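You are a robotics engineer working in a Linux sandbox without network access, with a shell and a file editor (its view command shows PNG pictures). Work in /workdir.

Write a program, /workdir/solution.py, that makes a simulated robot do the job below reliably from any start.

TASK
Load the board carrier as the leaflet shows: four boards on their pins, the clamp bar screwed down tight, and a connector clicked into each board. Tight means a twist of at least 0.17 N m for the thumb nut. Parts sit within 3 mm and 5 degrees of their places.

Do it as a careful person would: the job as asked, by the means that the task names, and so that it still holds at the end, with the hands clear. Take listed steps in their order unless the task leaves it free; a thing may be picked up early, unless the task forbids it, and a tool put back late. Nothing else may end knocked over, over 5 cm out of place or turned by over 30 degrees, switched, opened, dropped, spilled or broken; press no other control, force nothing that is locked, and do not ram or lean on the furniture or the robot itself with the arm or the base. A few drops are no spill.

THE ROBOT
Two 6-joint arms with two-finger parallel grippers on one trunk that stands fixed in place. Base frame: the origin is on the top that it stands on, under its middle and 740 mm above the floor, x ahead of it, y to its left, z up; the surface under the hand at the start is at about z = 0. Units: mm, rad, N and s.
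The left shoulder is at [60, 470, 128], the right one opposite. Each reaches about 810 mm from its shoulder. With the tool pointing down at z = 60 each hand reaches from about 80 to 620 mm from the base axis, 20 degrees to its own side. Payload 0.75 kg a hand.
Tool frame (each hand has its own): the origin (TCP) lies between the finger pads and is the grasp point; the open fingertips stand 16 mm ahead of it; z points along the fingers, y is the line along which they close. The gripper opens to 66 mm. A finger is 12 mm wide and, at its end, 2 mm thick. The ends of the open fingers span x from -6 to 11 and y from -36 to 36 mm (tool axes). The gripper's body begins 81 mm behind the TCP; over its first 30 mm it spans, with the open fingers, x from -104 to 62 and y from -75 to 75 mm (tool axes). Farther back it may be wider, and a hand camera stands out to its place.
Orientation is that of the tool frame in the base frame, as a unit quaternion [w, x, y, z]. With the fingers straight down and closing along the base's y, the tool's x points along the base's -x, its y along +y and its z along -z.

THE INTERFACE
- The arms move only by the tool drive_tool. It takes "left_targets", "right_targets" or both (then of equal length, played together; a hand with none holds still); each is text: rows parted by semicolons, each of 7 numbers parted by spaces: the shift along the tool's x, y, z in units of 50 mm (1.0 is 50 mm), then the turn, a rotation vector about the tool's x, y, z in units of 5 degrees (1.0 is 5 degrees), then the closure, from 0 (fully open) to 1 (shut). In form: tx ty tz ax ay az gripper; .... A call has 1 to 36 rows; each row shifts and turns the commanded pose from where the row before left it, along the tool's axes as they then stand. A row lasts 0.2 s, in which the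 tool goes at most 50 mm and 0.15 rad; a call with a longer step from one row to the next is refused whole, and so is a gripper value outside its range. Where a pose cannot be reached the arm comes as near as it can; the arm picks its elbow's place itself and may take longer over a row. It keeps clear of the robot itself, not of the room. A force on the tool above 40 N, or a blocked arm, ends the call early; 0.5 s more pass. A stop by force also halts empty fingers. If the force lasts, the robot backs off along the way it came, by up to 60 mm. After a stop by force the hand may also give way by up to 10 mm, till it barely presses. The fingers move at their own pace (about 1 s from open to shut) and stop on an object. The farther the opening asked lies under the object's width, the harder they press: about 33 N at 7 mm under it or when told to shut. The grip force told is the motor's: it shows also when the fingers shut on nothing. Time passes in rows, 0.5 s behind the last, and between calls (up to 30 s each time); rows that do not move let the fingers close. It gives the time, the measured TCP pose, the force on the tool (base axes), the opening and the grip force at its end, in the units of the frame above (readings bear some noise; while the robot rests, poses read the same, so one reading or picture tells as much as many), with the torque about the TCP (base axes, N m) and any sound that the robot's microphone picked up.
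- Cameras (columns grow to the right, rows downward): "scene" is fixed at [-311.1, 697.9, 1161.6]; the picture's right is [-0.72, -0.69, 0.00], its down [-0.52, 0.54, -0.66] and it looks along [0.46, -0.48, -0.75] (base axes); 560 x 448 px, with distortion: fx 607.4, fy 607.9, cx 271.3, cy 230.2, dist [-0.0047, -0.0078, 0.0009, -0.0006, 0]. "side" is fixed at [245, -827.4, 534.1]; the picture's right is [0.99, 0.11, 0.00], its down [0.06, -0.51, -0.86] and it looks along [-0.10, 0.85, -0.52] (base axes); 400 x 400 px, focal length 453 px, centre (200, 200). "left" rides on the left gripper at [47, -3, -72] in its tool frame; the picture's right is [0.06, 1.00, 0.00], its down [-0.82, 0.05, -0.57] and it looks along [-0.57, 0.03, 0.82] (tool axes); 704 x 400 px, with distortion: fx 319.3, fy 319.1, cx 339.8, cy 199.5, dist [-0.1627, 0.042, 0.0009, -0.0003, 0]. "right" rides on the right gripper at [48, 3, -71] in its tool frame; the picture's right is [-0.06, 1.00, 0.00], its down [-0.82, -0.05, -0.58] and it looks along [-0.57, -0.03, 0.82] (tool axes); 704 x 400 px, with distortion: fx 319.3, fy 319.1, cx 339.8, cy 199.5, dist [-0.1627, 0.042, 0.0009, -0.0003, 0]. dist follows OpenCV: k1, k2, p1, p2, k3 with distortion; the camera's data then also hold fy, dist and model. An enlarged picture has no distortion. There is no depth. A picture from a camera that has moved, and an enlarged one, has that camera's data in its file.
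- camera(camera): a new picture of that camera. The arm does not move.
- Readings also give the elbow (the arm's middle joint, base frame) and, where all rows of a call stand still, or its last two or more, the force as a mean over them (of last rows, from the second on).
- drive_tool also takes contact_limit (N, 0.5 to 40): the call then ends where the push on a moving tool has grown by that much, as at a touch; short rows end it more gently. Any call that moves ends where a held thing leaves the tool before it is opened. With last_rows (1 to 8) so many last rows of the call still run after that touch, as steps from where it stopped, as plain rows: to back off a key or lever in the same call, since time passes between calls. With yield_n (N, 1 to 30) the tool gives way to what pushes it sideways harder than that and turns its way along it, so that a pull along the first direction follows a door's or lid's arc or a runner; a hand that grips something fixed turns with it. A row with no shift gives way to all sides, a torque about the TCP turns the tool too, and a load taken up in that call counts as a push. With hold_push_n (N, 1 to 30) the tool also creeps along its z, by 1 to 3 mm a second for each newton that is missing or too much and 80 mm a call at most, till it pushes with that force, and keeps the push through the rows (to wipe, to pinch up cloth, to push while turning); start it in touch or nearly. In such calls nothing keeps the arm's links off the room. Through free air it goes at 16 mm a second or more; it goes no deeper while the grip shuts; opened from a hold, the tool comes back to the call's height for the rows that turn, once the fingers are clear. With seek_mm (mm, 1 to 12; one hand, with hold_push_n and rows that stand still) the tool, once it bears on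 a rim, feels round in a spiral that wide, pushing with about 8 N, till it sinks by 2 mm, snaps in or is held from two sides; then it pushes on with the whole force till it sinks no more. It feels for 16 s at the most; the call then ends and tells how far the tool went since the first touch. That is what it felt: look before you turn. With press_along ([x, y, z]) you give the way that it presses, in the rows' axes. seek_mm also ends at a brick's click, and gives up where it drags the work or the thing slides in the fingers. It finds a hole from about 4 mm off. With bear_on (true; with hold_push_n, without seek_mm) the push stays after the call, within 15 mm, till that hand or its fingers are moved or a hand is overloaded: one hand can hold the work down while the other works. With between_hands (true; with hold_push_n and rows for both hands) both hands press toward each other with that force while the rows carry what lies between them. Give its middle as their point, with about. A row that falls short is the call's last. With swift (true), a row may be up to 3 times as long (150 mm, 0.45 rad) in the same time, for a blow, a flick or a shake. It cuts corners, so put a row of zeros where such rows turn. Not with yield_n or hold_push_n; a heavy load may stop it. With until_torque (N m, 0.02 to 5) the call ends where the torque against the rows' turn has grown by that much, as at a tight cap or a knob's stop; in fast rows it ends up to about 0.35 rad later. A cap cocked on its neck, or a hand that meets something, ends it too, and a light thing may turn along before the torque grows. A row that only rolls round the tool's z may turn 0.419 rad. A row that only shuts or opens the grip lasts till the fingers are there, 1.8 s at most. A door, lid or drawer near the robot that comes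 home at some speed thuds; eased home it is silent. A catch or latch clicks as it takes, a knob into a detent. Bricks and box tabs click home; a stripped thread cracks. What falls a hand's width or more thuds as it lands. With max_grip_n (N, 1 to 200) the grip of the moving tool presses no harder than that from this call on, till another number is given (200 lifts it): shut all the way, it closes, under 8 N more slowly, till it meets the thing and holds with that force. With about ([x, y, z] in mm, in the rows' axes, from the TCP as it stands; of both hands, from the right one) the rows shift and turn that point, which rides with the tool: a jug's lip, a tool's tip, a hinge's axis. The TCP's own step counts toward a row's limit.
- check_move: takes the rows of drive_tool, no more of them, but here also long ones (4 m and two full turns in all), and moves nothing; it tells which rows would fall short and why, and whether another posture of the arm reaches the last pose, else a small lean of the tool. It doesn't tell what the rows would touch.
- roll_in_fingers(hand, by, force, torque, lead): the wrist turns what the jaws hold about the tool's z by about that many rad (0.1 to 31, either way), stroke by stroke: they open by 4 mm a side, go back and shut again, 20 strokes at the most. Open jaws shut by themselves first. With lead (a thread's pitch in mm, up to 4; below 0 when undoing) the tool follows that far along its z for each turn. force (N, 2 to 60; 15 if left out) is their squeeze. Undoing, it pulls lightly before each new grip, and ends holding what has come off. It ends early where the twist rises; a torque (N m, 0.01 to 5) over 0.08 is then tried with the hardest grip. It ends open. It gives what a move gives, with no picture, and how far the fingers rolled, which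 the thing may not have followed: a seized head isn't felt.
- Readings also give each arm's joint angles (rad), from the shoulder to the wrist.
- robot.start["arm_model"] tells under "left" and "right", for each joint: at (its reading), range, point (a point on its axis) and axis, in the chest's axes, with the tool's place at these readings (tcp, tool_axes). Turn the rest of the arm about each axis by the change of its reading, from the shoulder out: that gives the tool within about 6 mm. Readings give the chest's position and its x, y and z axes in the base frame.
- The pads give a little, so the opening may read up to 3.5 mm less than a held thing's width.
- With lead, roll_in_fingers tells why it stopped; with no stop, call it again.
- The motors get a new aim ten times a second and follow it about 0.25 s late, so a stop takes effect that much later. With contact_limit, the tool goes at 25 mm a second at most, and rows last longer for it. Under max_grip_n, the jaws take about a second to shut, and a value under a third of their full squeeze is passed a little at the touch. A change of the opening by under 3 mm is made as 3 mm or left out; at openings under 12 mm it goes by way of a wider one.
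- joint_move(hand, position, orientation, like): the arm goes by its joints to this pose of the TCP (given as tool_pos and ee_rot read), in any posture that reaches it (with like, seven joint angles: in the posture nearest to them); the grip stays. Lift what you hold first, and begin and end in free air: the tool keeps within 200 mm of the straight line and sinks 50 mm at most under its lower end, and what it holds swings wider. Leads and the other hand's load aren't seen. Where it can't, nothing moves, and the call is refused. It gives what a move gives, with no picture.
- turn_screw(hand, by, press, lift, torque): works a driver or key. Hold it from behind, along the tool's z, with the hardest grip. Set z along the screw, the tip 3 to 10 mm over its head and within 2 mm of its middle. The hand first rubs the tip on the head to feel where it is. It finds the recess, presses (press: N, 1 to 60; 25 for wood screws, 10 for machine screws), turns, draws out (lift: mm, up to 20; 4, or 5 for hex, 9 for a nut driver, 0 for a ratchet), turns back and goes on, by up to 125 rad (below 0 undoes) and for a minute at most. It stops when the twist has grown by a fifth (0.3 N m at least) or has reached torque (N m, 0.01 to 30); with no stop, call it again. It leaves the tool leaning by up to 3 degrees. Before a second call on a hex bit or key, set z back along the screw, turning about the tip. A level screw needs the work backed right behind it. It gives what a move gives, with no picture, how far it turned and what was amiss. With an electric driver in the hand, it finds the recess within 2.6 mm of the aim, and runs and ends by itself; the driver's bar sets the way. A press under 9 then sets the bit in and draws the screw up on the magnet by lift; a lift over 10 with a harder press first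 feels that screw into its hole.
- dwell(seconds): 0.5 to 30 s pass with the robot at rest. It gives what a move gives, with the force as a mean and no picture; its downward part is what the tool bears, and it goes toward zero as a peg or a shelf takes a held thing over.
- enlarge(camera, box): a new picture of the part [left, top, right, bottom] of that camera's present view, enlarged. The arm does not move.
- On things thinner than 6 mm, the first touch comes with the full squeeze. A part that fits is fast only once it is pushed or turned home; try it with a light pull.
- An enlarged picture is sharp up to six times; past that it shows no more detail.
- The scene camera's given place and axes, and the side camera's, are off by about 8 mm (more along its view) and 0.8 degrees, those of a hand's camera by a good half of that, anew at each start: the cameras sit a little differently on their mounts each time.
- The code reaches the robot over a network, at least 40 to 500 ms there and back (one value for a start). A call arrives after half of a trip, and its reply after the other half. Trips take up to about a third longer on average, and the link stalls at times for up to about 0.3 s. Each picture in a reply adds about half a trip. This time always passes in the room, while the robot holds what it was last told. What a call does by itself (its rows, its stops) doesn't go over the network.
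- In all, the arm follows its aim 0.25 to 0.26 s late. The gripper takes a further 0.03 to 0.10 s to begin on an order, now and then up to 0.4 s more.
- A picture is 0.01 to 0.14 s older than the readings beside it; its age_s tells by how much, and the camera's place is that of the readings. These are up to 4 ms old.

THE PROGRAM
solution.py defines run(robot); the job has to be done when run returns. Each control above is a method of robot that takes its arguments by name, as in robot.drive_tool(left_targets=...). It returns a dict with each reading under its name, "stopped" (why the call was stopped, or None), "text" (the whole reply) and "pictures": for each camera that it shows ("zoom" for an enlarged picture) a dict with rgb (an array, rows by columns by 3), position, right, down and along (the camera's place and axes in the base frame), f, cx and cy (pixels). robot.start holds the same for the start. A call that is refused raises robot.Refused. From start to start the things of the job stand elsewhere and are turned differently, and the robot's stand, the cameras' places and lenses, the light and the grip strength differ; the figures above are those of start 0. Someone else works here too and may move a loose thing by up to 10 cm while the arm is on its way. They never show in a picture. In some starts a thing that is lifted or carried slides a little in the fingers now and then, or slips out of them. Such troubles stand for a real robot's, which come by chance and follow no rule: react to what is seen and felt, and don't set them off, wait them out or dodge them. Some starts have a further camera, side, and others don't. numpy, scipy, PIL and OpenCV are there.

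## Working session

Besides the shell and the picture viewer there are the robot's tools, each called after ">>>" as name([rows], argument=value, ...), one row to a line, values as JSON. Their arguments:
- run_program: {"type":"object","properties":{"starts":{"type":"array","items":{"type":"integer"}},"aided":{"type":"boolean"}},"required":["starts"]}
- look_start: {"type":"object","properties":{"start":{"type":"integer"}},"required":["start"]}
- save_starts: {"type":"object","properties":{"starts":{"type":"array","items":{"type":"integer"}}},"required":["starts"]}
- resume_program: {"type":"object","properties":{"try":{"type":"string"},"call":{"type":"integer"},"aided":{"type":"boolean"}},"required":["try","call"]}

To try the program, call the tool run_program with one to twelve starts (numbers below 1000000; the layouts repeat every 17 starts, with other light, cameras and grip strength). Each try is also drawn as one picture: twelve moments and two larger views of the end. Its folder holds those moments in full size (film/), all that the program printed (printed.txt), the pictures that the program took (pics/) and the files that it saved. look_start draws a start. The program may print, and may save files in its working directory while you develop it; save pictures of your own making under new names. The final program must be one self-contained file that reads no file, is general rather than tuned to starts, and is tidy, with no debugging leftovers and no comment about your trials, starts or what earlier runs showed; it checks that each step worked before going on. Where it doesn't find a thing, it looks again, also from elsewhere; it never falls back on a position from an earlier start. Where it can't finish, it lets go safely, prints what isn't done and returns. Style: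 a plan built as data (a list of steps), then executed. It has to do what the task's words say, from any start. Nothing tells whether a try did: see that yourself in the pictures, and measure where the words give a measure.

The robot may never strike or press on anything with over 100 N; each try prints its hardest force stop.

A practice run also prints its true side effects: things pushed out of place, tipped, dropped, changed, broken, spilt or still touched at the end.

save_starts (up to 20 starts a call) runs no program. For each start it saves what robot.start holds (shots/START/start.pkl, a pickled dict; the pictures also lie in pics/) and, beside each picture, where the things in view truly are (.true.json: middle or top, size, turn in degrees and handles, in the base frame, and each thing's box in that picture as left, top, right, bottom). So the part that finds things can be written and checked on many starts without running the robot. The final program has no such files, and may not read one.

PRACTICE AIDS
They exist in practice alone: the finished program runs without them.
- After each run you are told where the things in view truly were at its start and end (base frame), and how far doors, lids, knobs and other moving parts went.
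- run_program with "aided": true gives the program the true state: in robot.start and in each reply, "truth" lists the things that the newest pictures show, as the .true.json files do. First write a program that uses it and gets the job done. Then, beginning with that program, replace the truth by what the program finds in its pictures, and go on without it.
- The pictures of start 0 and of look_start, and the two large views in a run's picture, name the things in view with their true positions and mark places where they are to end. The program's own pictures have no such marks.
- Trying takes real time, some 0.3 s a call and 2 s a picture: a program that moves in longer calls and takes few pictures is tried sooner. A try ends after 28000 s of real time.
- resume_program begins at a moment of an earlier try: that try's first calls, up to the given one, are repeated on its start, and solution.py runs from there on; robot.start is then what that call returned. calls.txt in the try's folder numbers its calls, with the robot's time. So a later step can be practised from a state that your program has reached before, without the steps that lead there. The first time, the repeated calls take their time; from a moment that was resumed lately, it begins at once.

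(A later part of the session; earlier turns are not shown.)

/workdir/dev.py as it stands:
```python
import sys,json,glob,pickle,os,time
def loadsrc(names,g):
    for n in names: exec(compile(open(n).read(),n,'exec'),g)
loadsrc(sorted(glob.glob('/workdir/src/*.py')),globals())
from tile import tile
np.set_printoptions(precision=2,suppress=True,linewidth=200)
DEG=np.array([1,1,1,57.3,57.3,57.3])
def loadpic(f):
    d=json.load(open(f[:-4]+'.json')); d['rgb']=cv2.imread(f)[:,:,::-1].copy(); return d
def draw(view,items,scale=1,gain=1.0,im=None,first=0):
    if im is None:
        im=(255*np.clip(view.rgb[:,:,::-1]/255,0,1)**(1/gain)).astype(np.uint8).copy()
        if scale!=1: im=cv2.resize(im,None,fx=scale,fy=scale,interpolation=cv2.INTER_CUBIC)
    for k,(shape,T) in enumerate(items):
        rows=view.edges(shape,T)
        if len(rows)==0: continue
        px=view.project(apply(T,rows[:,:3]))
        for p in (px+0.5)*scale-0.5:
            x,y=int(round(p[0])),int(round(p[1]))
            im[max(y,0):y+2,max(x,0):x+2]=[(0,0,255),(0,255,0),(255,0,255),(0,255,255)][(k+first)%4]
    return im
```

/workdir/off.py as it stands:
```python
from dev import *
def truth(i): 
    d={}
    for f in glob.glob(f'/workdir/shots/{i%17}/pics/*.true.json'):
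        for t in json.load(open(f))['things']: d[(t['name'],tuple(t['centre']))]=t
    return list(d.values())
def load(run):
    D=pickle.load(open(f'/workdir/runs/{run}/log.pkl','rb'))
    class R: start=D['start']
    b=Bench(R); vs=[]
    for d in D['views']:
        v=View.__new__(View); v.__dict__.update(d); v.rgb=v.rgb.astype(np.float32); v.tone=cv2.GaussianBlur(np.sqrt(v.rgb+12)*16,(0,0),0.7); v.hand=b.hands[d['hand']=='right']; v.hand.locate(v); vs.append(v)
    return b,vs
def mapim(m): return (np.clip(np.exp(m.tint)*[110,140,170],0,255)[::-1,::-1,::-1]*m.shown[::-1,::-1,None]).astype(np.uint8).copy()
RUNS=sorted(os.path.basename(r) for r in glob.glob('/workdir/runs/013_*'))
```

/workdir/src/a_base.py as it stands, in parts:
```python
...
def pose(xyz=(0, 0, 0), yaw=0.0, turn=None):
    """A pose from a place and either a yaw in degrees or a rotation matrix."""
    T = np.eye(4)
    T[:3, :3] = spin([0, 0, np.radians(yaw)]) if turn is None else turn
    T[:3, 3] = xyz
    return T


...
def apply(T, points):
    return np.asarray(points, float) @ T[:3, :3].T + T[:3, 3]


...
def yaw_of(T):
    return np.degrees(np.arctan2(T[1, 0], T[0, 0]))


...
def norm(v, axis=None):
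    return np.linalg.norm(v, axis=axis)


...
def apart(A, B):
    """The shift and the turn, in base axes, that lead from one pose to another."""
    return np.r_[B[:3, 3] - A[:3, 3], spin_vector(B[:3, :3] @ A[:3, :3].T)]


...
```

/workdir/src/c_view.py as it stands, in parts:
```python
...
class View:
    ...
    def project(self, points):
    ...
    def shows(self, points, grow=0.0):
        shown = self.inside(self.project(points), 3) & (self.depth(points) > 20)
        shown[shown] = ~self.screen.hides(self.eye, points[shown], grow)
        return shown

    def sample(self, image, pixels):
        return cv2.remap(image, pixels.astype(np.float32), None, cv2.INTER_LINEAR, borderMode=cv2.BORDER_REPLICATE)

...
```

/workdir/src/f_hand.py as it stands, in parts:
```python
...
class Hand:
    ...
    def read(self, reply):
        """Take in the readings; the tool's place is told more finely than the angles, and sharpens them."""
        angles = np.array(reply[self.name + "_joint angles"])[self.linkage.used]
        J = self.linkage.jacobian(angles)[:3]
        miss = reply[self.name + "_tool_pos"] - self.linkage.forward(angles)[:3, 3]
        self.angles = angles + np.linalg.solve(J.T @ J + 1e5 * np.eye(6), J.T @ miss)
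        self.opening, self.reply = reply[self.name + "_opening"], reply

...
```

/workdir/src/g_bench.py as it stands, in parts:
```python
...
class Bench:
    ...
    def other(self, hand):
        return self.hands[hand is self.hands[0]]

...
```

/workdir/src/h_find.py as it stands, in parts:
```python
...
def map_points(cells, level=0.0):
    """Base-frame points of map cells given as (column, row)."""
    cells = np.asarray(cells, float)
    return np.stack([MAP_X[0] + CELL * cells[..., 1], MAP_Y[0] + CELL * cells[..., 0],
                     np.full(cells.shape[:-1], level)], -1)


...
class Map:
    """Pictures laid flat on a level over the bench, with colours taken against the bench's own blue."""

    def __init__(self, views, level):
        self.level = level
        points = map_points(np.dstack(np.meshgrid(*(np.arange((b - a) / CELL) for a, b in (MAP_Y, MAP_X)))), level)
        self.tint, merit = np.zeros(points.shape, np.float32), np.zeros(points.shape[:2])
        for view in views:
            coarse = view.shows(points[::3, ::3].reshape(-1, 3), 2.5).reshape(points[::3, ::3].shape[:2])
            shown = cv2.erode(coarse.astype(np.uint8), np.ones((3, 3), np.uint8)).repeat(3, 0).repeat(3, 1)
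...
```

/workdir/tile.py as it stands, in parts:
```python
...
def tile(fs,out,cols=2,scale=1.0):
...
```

View /workdir/v/a.png

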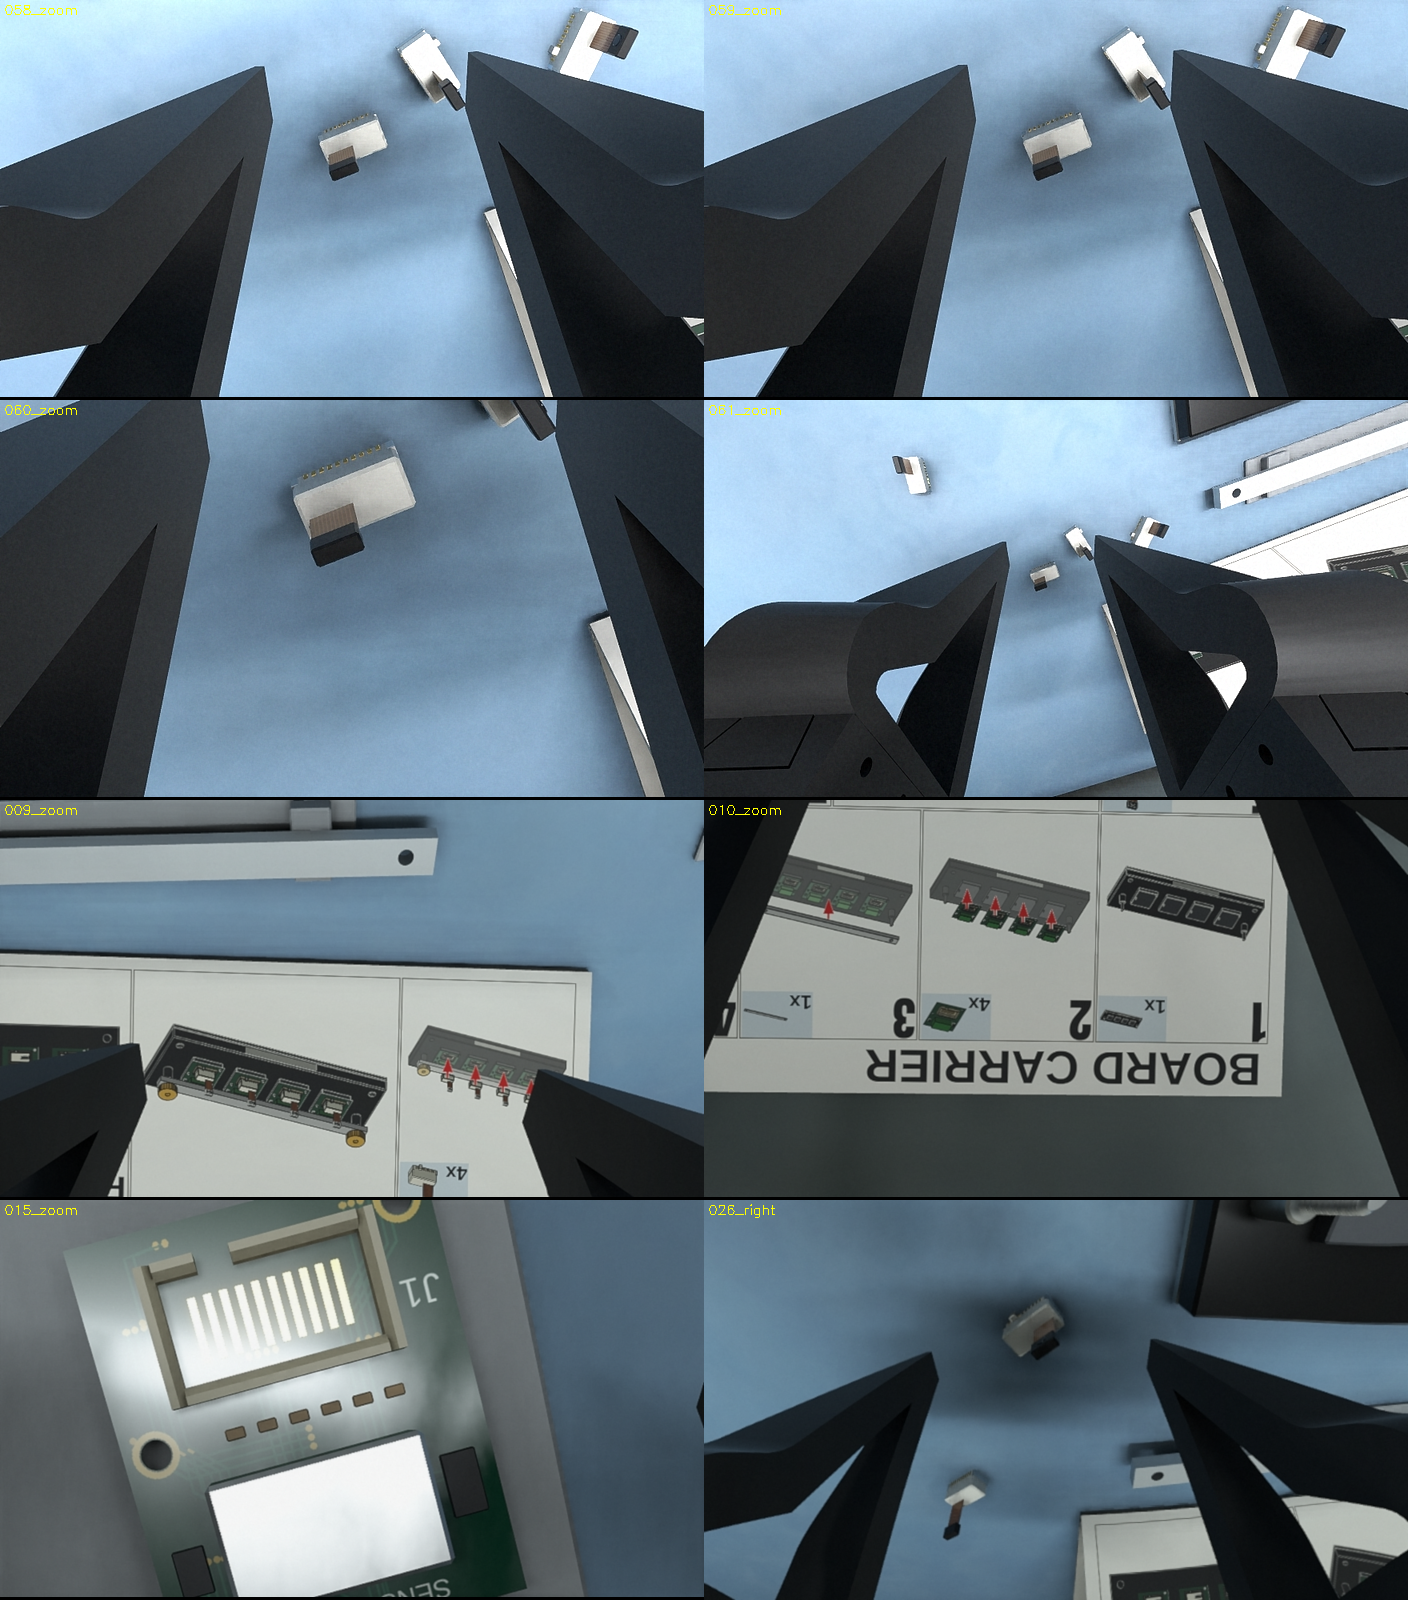

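```bash
cd /workdir && cat > src/h_map.py <<'E'


# ---------------------------------------------------------------- a map of the bench, and patterns in it

CELL, MAP_X, MAP_Y = 2.0, (-20, 660), (-720, 620)


def map_points(cells, level=0.0):
    """Base-frame points of map cells given as (column, row)."""
    cells = np.asarray(cells, float)
    return np.stack([MAP_X[0] + CELL * cells[..., 1], MAP_Y[0] + CELL * cells[..., 0],
                     np.full(cells.shape[:-1], level)], -1)


def map_cells(points):
    return (np.asarray(points, float)[..., 1::-1] - [MAP_Y[0], MAP_X[0]]) / CELL


def ramp(values, zero, one):
    return np.clip((values - zero) / (one - zero), 0, 1).astype(np.float32)


def best_apart(rated, count, mm):
    """The best of some (score, pose) pairs that lie at least so far from each other."""
    kept = []
    for score, T in sorted(rated, key=lambda item: -item[0]):
        if len(kept) < count and all(norm(apart(T, other)[:2]) > mm for _, other in kept):
            kept.append((score, T))
    return kept


class Map:
    """Pictures laid flat on a level over the bench, with colours taken against the bench's own blue."""

    def __init__(self, views, level):
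        self.level = level
        points = map_points(np.dstack(np.meshgrid(*(np.arange((b - a) / CELL) for a, b in (MAP_Y, MAP_X)))), level)
        self.tint, merit = np.zeros(points.shape, np.float32), np.zeros(points.shape[:2])
        for view in views:
            coarse = view.shows(points[::3, ::3].reshape(-1, 3), 2.5).reshape(points[::3, ::3].shape[:2])
            shown = cv2.erode(coarse.astype(np.uint8), np.ones((3, 3), np.uint8)).repeat(3, 0).repeat(3, 1)
            shown = shown[:len(points), :points.shape[1]] > 0
            tint = np.log(view.sample(view.rgb, view.project(points)) + 10)
            blue = shown & (tint[..., 2] - tint[..., 0] > 0.15) & (tint[..., 2] > 4.2)
            if blue.sum() > 200:
                steep = shown * (view.eye[2] - level) / norm(points - view.eye, 2) ** 3
                self.tint[steep > merit] = (tint - np.median(tint[blue], 0))[steep > merit]
                merit = np.maximum(merit, steep)
        self.shown = (merit > 0).astype(np.float32)
        red, green, blue = np.moveaxis(self.tint, 2, 0)
        self.dark = ramp(green, -0.35, -0.8)
        self.green = ramp(green - (red + blue) / 2, 0.03, 0.15)
        self.pale = ramp(red - blue, 0.06, 0.22) * (1 - self.dark)
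        self.foreign = np.maximum(ramp(red - blue, 0.06, 0.22), self.dark)

    def matches(self, layer, rate, yaws, count, mm):
        """Poses where a pattern suits a layer best; rate judges it by the means over boxes in its own axes."""
        rated, stack = [], np.dstack([layer * self.shown, self.shown])
        for yaw in yaws:
            corners = apply(pose(yaw=-yaw), [[x, y, 0] for x in MAP_X for y in MAP_Y])
            frame = pose(yaw=yaw) @ pose(corners.min(0))
            origin, right, down = map_cells(apply(frame, CELL * np.array([[0, 0, 0], [1, 0, 0], [0, 1, 0]])))
            size = (np.ptp(corners, axis=0)[:2] / CELL).astype(int)
            flat = cv2.warpAffine(stack, np.c_[right - origin, down - origin, origin], size,
                                  flags=cv2.INTER_LINEAR | cv2.WARP_INVERSE_MAP)

            def mean(xs, ys, unseen=0.5):
                box = [max(1, round(np.ptp(span) / CELL)) for span in (xs, ys)]
                sums = cv2.blur(flat, box, borderType=cv2.BORDER_CONSTANT)
                means = (sums[..., 0] + 0.03 * unseen) / (sums[..., 1] + 0.03)
                return np.roll(means, [-round(np.mean(span) / CELL) for span in (ys, xs)], (0, 1))

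            score = rate(mean) * (flat[..., 1] > 0.5)
            for _ in range(count):
                row, column = np.unravel_index(score.argmax(), score.shape)
                rated.append((float(score[row, column]), frame @ pose((CELL * column, CELL * row, 0))))
                cv2.circle(score, (int(column), int(row)), int(mm / CELL), -1, -1)
        return best_apart(rated, count, mm)

    def carriers(self):
        """A dark frame with no dark round it."""
        def rate(mean):
            sides = [mean((-150, 150), s * np.array([34, 54])) - mean((-150, 150), s * np.array([58, 78]))
                     + mean(s * np.array([120, 148]), (-54, 54)) - mean(s * np.array([154, 178]), (-54, 54))
                     for s in (-1, 1)]
            return (sides[0] + sides[1] + np.minimum(*sides)) / 6
        return self.matches(self.dark, rate, range(0, 180, 5), 3, 80)

    def bars(self):
        """A long pale strip, paler than what lies on either side and beyond its ends."""
        def rate(mean):
            ends = sum(mean(s * np.array([115, 143]), (-6, 6)) - np.maximum.reduce(
                [mean(s * np.array([120, 146]), (11, 21)), mean(s * np.array([120, 146]), (-21, -11)),
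                 mean(s * np.array([151, 165]), (-8, 8))]) for s in (-1, 1))
            return (ends + 3 * mean((-143, 143), (-6, 6)) - 3 * np.minimum(
                mean((-143, 143), (24, 34)), mean((-143, 143), (-34, -24)))) / 5
        return self.matches(self.pale, rate, range(0, 180, 3), 3, 40)

    def leaflets(self):
        """The foot of a wide sheet, with bare bench before and beside it."""
        def rate(mean):
            foot = [mean((2, 24), span, 0.7) - mean((-20, -2), span, 0.2) for span in ((-205, -70), (-70, 70), (70, 205))]
            sides = sum(mean((4, 50), s * np.array([185, 208]), 0.7) - mean((4, 50), s * np.array([220, 245]), 0.2)
                        for s in (-1, 1))
            return (sum(foot) + sides + mean((20, 90), (-200, 200), 0.7)) / 6
        return self.matches(self.pale, rate, range(-24, 25, 2), 2, 380)

    def boards(self):
        """Green patches of a board's size."""
        def rate(mean):
            return 2 * mean((-26, 26), (-26, 26), 0) - 1.5 * mean((-38, 38), (-38, 38), 0)
        return self.matches(self.green, rate, (0, 30, 60), 7, 45)

    def small_parts(self):
        """Spots of a nut's or a connector's size, with mostly bare bench round them."""
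        def rate(mean):
            around = np.sort([mean(s * np.array([19, 27]), (-10, 10), 0.3) for s in (-1, 1)]
                             + [mean((-10, 10), s * np.array([19, 27]), 0.3) for s in (-1, 1)], 0)
            return mean((-8, 8), (-8, 8), 0) - 0.5 * around[2] - 0.3 * around[3] - 0.5 * around[1]
        return self.matches(self.foreign, rate, (0, 45), 20, 26)
E
rm src/h_find.py
cat > t1.py <<'E'
from off import *
def near(T,ts): 
    d=[np.hypot(*(T[:2,3]-t['centre'][:2])) for t in ts]
    return int(min(d)) if d else -1
for r in RUNS:
    i=int(r.split('start')[1]); tr=truth(i); by=lambda n:[t for t in tr if t['name'] in n]
    b,vs=load(r); t=time.time(); print('==',r)
    for h in b.hands:
        m=Map([v for v in vs if v.hand is h],20)
        print(' car',[(round(s,2),near(T,by(['board carrier']))) for s,T in m.carriers()],' bar',[(round(s,2),near(T,by(['clamp bar']))) for s,T in m.bars()])
        m=Map([v for v in vs if v.hand is h],0)
        print(' leaf',[(round(s,2),T[:2,3].round().tolist(),round(yaw_of(T))) for s,T in m.leaflets()],[(t['centre'][0]-96,t['centre'][1],t['yaw']+90) for t in by(['carrier leaflet'])])
    m=Map(vs,12)
    print(' boards',[(round(s,2),near(T,by(['sensor board']))) for s,T in m.boards()])
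    print(' small',[(round(s,2),near(T,by(['sensor connector','thumb nut']))) for s,T in m.small_parts()[:12]], round(time.time()-t,1))
E
python3 t1.py
```

```text
== 013_start18
 car [(0.89, 19), (0.47, 64), (0.44, 595)]  bar [(0.92, 22), (0.64, 279), (0.61, 95)]
 leaf [(0.91, [506.0, -68.0], -2), (0.56, [506.0, 618.0], 0)] [(516.0, -90.0, -2.0)]
 car [(0.91, 13), (0.5, 589), (0.46, 69)]  bar [(0.93, 11), (0.68, 177), (0.58, 152)]
 leaf [(0.84, [532.0, -87.0], -2), (0.59, [621.0, 388.0], 18)] [(516.0, -90.0, -2.0)]
 boards [(0.72, 12), (0.71, 10), (0.67, 13), (0.66, 12), (0.42, 384), (0.19, 569), (0.18, 528)]
 small [(0.96, 10), (0.96, 11), (0.93, 8), (0.93, 15), (0.88, 5), (0.87, 12), (0.79, 272), (0.78, 110), (0.74, 237), (0.67, 496), (0.65, 292), (0.64, 326)] 6.7
== 013_start19
 car [(0.91, 28), (0.48, 327), (0.44, 590)]  bar [(0.9, 29), (0.6, 213), (0.59, 553)]
 leaf [(0.84, [547.0, 82.0], 4), (0.56, [495.0, 618.0], 6)] [(520.0, 74.0, -1.0)]
 car [(0.92, 11), (0.53, 594), (0.39, 69)]  bar [(0.89, 8), (0.66, 246), (0.6, 103)]
 leaf [(0.86, [521.0, 76.0], -2), (0.55, [654.0, -631.0], -4)] [(520.0, 74.0, -1.0)]
 boards [(0.74, 10), (0.72, 9), (0.71, 13), (0.68, 7), (0.45, 328), (0.25, 344), (0.24, 573)]
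 small [(0.96, 13), (0.96, 15), (0.96, 9), (0.96, 10), (0.9, 12), (0.81, 10), (0.8, 169), (0.73, 186), (0.73, 54), (0.66, 652), (0.66, 93), (0.63, 193)] 6.3
== 013_start20
 car [(0.85, 24), (0.51, 59), (0.46, 606)]  bar [(0.77, 21), (0.61, 95), (0.6, 134)]
 leaf [(0.89, [508.0, 29.0], 2), (0.59, [659.0, 467.0], 4)] [(513.0, 16.0, 2.0)]
 car [(0.68, 12), (0.59, 520), (0.37, 142)]  bar [(0.94, 13), (0.68, 617), (0.65, 628)]
 leaf [(0.87, [528.0, 24.0], 2), (0.6, [658.0, -502.0], -8)] [(513.0, 16.0, 2.0)]
 boards [(0.48, 25), (0.41, 25), (0.36, 407), (0.28, 22), (0.22, 515), (0.2, 195), (0.16, 484)]
 small [(0.96, 11), (0.96, 27), (0.95, 8), (0.88, 9), (0.88, 25), (0.87, 10), (0.74, 145), (0.63, 584), (0.61, 515), (0.59, 532), (0.59, 232), (0.58, 521)] 6.6
== 013_start22
 car [(0.47, 479), (0.46, 169), (0.4, 191)]  bar [(0.86, 32), (0.64, 254), (0.62, 123)]
 leaf [(0.79, [495.0, 14.0], -4), (0.56, [478.0, 619.0], 4)] [(499.0, 25.0, -6.0)]
 car [(0.63, 31), (0.47, 588), (0.46, 131)]  bar [(0.83, 39), (0.71, 670), (0.66, 670)]
 leaf [(0.87, [474.0, 18.0], 0), (0.56, [620.0, 399.0], 24)] [(499.0, 25.0, -6.0)]
 boards [(0.69, 28), (0.67, 28), (0.67, 30), (0.64, 25), (0.34, 290), (0.26, 635), (0.23, 596)]
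 small [(0.96, 21), (0.96, 19), (0.96, 25), (0.96, 11), (0.92, 16), (0.87, 16), (0.76, 125), (0.73, 523), (0.73, 102), (0.6, 256), (0.6, 148), (0.58, 107)] 6.0
== 013_start24
 car [(0.74, 19), (0.44, 511), (0.43, 563)]  bar [(0.92, 15), (0.6, 481), (0.59, 107)]
 leaf [(0.83, [486.0, 100.0], 4), (0.58, [595.0, -323.0], -12)] [(470.0, 96.0, 2.0)]
 car [(0.61, 34), (0.49, 604), (0.47, 389)]  bar [(0.83, 34), (0.65, 301), (0.63, 336)]
 leaf [(0.78, [508.0, 96.0], 0), (0.55, [48.0, -689.0], -22)] [(470.0, 96.0, 2.0)]
 boards [(0.64, 10), (0.63, 11), (0.25, 653), (0.24, 580), (0.23, 10), (0.21, 7), (0.16, 457)]
 small [(0.96, 11), (0.96, 13), (0.96, 13), (0.89, 193), (0.88, 25), (0.87, 19), (0.86, 202), (0.82, 20), (0.76, 346), (0.69, 320), (0.69, 100), (0.68, 227)] 5.9
== 013_start25
 car [(0.48, 715), (0.42, 661), (0.39, 132)]  bar [(0.68, 727), (0.64, 434), (0.64, 648)]
 leaf [(0.92, [530.0, -124.0], 4), (0.82, [486.0, 553.0], 2)] []
 car [(0.55, 327), (0.47, 488), (0.37, 13)]  bar [(0.94, 14), (0.77, 516), (0.67, 478)]
 leaf [(0.79, [536.0, -108.0], 0), (0.63, [655.0, -591.0], -4)] []
 boards [(0.64, 9), (0.63, 9), (0.57, 7), (0.54, 6), (0.52, 336), (0.36, 384), (0.29, 320)]
 small [(0.96, 11), (0.96, 10), (0.96, 14), (0.96, 13), (0.95, 17), (0.93, 635), (0.87, 11), (0.8, 115), (0.8, 80), (0.67, 606), (0.66, 359), (0.6, 303)] 6.2
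== 013_start26
 car [(0.46, 714), (0.33, 556), (0.32, 651)]  bar [(0.75, 51), (0.67, 615), (0.65, 423)]
 leaf [(0.9, [489.0, 449.0], -4), (0.79, [439.0, -237.0], -4)] [(509.0, -234.0, 0.0)]
 car [(0.66, 26), (0.52, 338), (0.34, 502)]  bar [(0.88, 22), (0.65, 410), (0.58, 163)]
 leaf [(0.89, [490.0, -210.0], 0), (0.61, [646.0, -690.0], -4)] [(509.0, -234.0, 0.0)]
 boards [(0.99, 543), (0.85, 601), (0.73, 41), (0.56, 409), (0.44, 627), (0.4, 20), (0.39, 37)]
 small [(0.96, 40), (0.96, 38), (0.96, 34), (0.95, 22), (0.9, 424), (0.9, 781), (0.9, 25), (0.86, 32), (0.82, 223), (0.79, 131), (0.69, 487), (0.67, 369)] 5.9
== 013_start29
 car [(0.57, 20), (0.53, 100), (0.48, 547)]  bar [(0.88, 36), (0.63, 144), (0.61, 76)]
 leaf [(0.91, [474.0, -72.0], 2), (0.66, [435.0, 618.0], 6)] [(448.0, -56.0, -1.0)]
 car [(0.78, 21), (0.55, 542), (0.44, 75)]  bar [(0.92, 17), (0.65, 366), (0.64, 666)]
 leaf [(0.82, [471.0, -52.0], 2), (0.58, [659.0, -517.0], -10)] [(448.0, -56.0, -1.0)]
 boards [(0.64, 14), (0.58, 14), (0.36, 408), (0.34, 351), (0.29, 604), (0.19, 381), (0.19, 520)]
 small [(0.96, 35), (0.96, 28), (0.96, 18), (0.95, 26), (0.93, 576), (0.92, 20), (0.91, 26), (0.78, 122), (0.69, 283), (0.6, 332), (0.57, 472), (0.57, 114)] 6.3
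== 013_start32
 car [(0.63, 17), (0.4, 69), (0.4, 117)]  bar [(0.83, 18), (0.63, 306), (0.6, 118)]
 leaf [(0.91, [508.0, 41.0], 2), (0.58, [474.0, 618.0], 2)] [(519.0, 32.0, 0.0)]
 car [(0.82, 13), (0.53, 505), (0.34, 149)]  bar [(0.84, 26), (0.75, 654), (0.7, 719)]
 leaf [(0.78, [527.0, 55.0], -2), (0.55, [659.0, -480.0], -6)] [(519.0, 32.0, 0.0)]
 boards [(0.68, 14), (0.66, 13), (0.39, 12), (0.37, 427), (0.29, 474), (0.23, 787), (0.22, 537)]
 small [(0.96, 15), (0.96, 14), (0.96, 14), (0.93, 14), (0.93, 14), (0.91, 11), (0.78, 332), (0.74, 369), (0.72, 114), (0.68, 784), (0.67, 753), (0.6, 722)] 6.5
== 013_start33
 car [(0.58, 33), (0.36, 471), (0.35, 697)]  bar [(0.75, 22), (0.69, 671), (0.6, 187)]
 leaf [(0.86, [510.0, -108.0], -8), (0.82, [597.0, 585.0], -8)] [(508.0, -120.0, 0.0)]
 car [(0.58, 8), (0.48, 398), (0.36, 398)]  bar [(0.92, 11), (0.69, 593), (0.65, 297)]
 leaf [(0.84, [521.0, -106.0], 2), (0.62, [657.0, -632.0], -6)] [(508.0, -120.0, 0.0)]
 boards [(0.7, 33), (0.66, 26), (0.62, 34), (0.54, 400), (0.53, 29), (0.31, 610), (0.24, 509)]
 small [(0.96, 19), (0.96, 17), (0.96, 19), (0.96, 18), (0.93, 670), (0.93, 16), (0.89, 12), (0.81, 85), (0.8, 120), (0.67, 601), (0.61, 283), (0.6, 492)] 6.6
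```

```bash
cd /workdir && cat > t2.py <<'E'
from off import *
ims=[]
for r in RUNS[4:10]:
    b,vs=load(r); m=Map(vs,12); ims.append(mapim(m))
tile(ims,'v/a.png',2,1.0)
E
python3 t2.py
```

```text
(no output)
```

View /workdir/v/a.png

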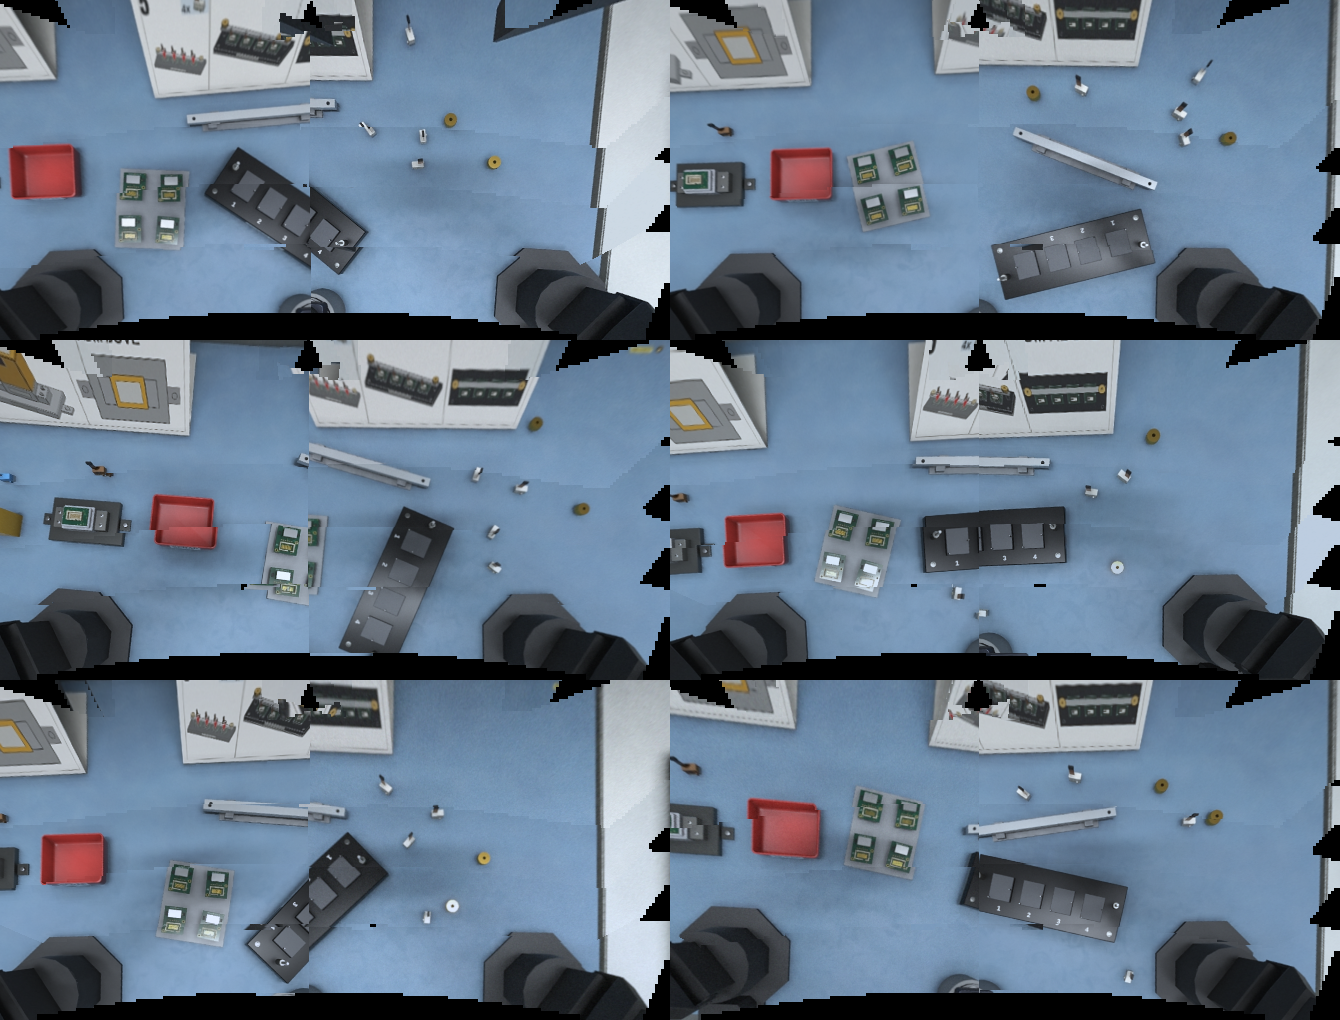

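```bash
cd /workdir && python3 - <<'E'
import re
s=open('src/h_map.py').read()
a=s.index('class Map:'); b=s.index('    def matches(')
s=s[:a]+'''class Map:
    """Pictures laid flat on a level over the bench, with colours taken against the bench's own blue.

    Glare hides dark and green things from some places only, so these count if any steep view shows them.
    """

    def __init__(self, views, level):
        points = map_points(np.dstack(np.meshgrid(*(np.arange((b - a) / CELL) for a, b in (MAP_Y, MAP_X)))), level)
        self.dark, self.green, self.pale, self.foreign, merit = np.zeros((5, *points.shape[:2]), np.float32)
        for view in views:
            coarse = view.shows(points[::3, ::3].reshape(-1, 3), 2.5).reshape(points[::3, ::3].shape[:2])
            shown = cv2.erode(coarse.astype(np.uint8), np.ones((3, 3), np.uint8)).repeat(3, 0).repeat(3, 1)
            shown = shown[:len(points), :points.shape[1]] > 0
            tint = np.log(view.sample(view.rgb, view.project(points)) + 10)
            bare = shown & (tint[..., 2] - tint[..., 0] > 0.15) & (tint[..., 2] > 4.2)
            if bare.sum() < 200:
                continue
            red, green, blue = np.moveaxis(tint - np.median(tint[bare], 0), 2, 0)
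            warm, dark = ramp(red - blue, 0.06, 0.22), ramp(green, -0.35, -0.8)
            distance = norm(points - view.eye, 2)
            steepness = shown * (view.eye[2] - level) / distance
            best = steepness / distance ** 2 > merit
            merit = np.maximum(merit, steepness / distance ** 2)
            self.pale[best], self.foreign[best] = (warm * (1 - dark))[best], np.maximum(warm, dark)[best]
            steep = ramp(steepness, 0.55, 0.7)
            self.dark = np.maximum(self.dark, steep * np.maximum(dark, warm * ramp(green, -0.05, -0.35)))
            self.green = np.maximum(self.green, steep * ramp(np.minimum(green - red + 0.3, green - blue), 0.1, 0.25)
                                    * ramp(green - (red + blue) / 2, 0.03, 0.12))
        self.shown = (merit > 0).astype(np.float32)

'''+s[b:]
open('src/h_map.py','w').write(s)
E
cat > t1.py <<'E'
from off import *
def near(T,ts): 
    d=[np.hypot(*(T[:2,3]-t['centre'][:2])) for t in ts]
    return int(min(d)) if d else -1
ims=[]
for r in RUNS:
    i=int(r.split('start')[1]); tr=truth(i); by=lambda n:[t for t in tr if t['name'] in n]
    b,vs=load(r); t=time.time(); print('==',r,end='')
    for h in b.hands:
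        m=Map([v for v in vs if v.hand is h],20)
        print(' car',[(round(s,2),near(T,by(['board carrier']))) for s,T in m.carriers()],end='')
    m=Map([v for v in vs if v.hand is b.hands[0]],12)
    print('\n boards',[(round(s,2),near(T,by(['sensor board']))) for s,T in m.boards()])
    ims.append((np.dstack([m.dark,m.green,m.pale*0.3])*255).astype(np.uint8)[::-1,::-1].copy())
tile(ims,'v/a.png',3,0.7)
E
python3 t1.py
```

```text
== 013_start18 car [(0.91, 19), (0.48, 590), (0.47, 561)] car [(0.92, 13), (0.49, 582), (0.38, 70)]
 boards [(0.79, 12), (0.77, 10), (0.64, 13), (0.63, 12), (0.06, 39), (0.06, 45), (0.06, 46)]
== 013_start19 car [(0.77, 27), (0.49, 386), (0.48, 555)] car [(0.9, 15), (0.46, 585), (0.33, 65)]
 boards [(0.92, 20), (0.92, 23), (0.91, 21), (0.89, 16), (0.15, 273), (0.13, 29)]
== 013_start20 car [(0.89, 28), (0.47, 59), (0.46, 608)] car [(0.86, 12), (0.52, 520), (0.39, 141)]
 boards [(0.6, 25), (0.41, 26), (0.16, 25), (0.02, 40), (0.01, 21)]
== 013_start22 car [(0.61, 41), (0.48, 474), (0.46, 544)] car [(0.79, 29), (0.43, 131), (0.41, 80)]
 boards [(0.8, 31), (0.78, 27), (0.71, 30), (0.65, 25), (0.08, 26), (0.07, 327)]
== 013_start24 car [(0.87, 23), (0.52, 563), (0.48, 506)] car [(0.71, 36), (0.45, 598), (0.34, 543)]
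 boards [(0.79, 16), (0.73, 10), (0.4, 13), (0.19, 7), (0.13, 328), (0.12, 345), (0.11, 39)]
== 013_start25 car [(0.57, 665), (0.49, 488), (0.47, 710)] car [(0.87, 12), (0.51, 325), (0.37, 486)]
 boards [(0.68, 7), (0.68, 8), (0.59, 336), (0.51, 5), (0.5, 6), (0.07, 44)]
== 013_start26 car [(0.48, 713), (0.41, 525), (0.39, 641)] car [(0.82, 26), (0.49, 335), (0.41, 501)]
 boards [(0.66, 46), (0.63, 46), (0.61, 41), (0.59, 406), (0.34, 38)]
== 013_start29 car [(0.73, 19), (0.53, 446), (0.48, 366)] car [(0.88, 18), (0.49, 536), (0.46, 432)]
 boards [(0.78, 11), (0.78, 8), (0.17, 15), (0.15, 51), (0.14, 15), (0.07, 44)]
== 013_start32 car [(0.84, 15), (0.43, 573), (0.43, 583)] car [(0.89, 14), (0.49, 501), (0.37, 149)]
 boards [(0.66, 14), (0.64, 14), (0.46, 12), (0.09, 12), (0.08, 344), (0.06, 33), (0.05, 405)]
== 013_start33 car [(0.59, 33), (0.52, 611), (0.44, 446)] car [(0.77, 14), (0.47, 392), (0.38, 322)]
 boards [(0.86, 30), (0.81, 30), (0.77, 24), (0.7, 24), (0.38, 410), (0.2, 58)]
```

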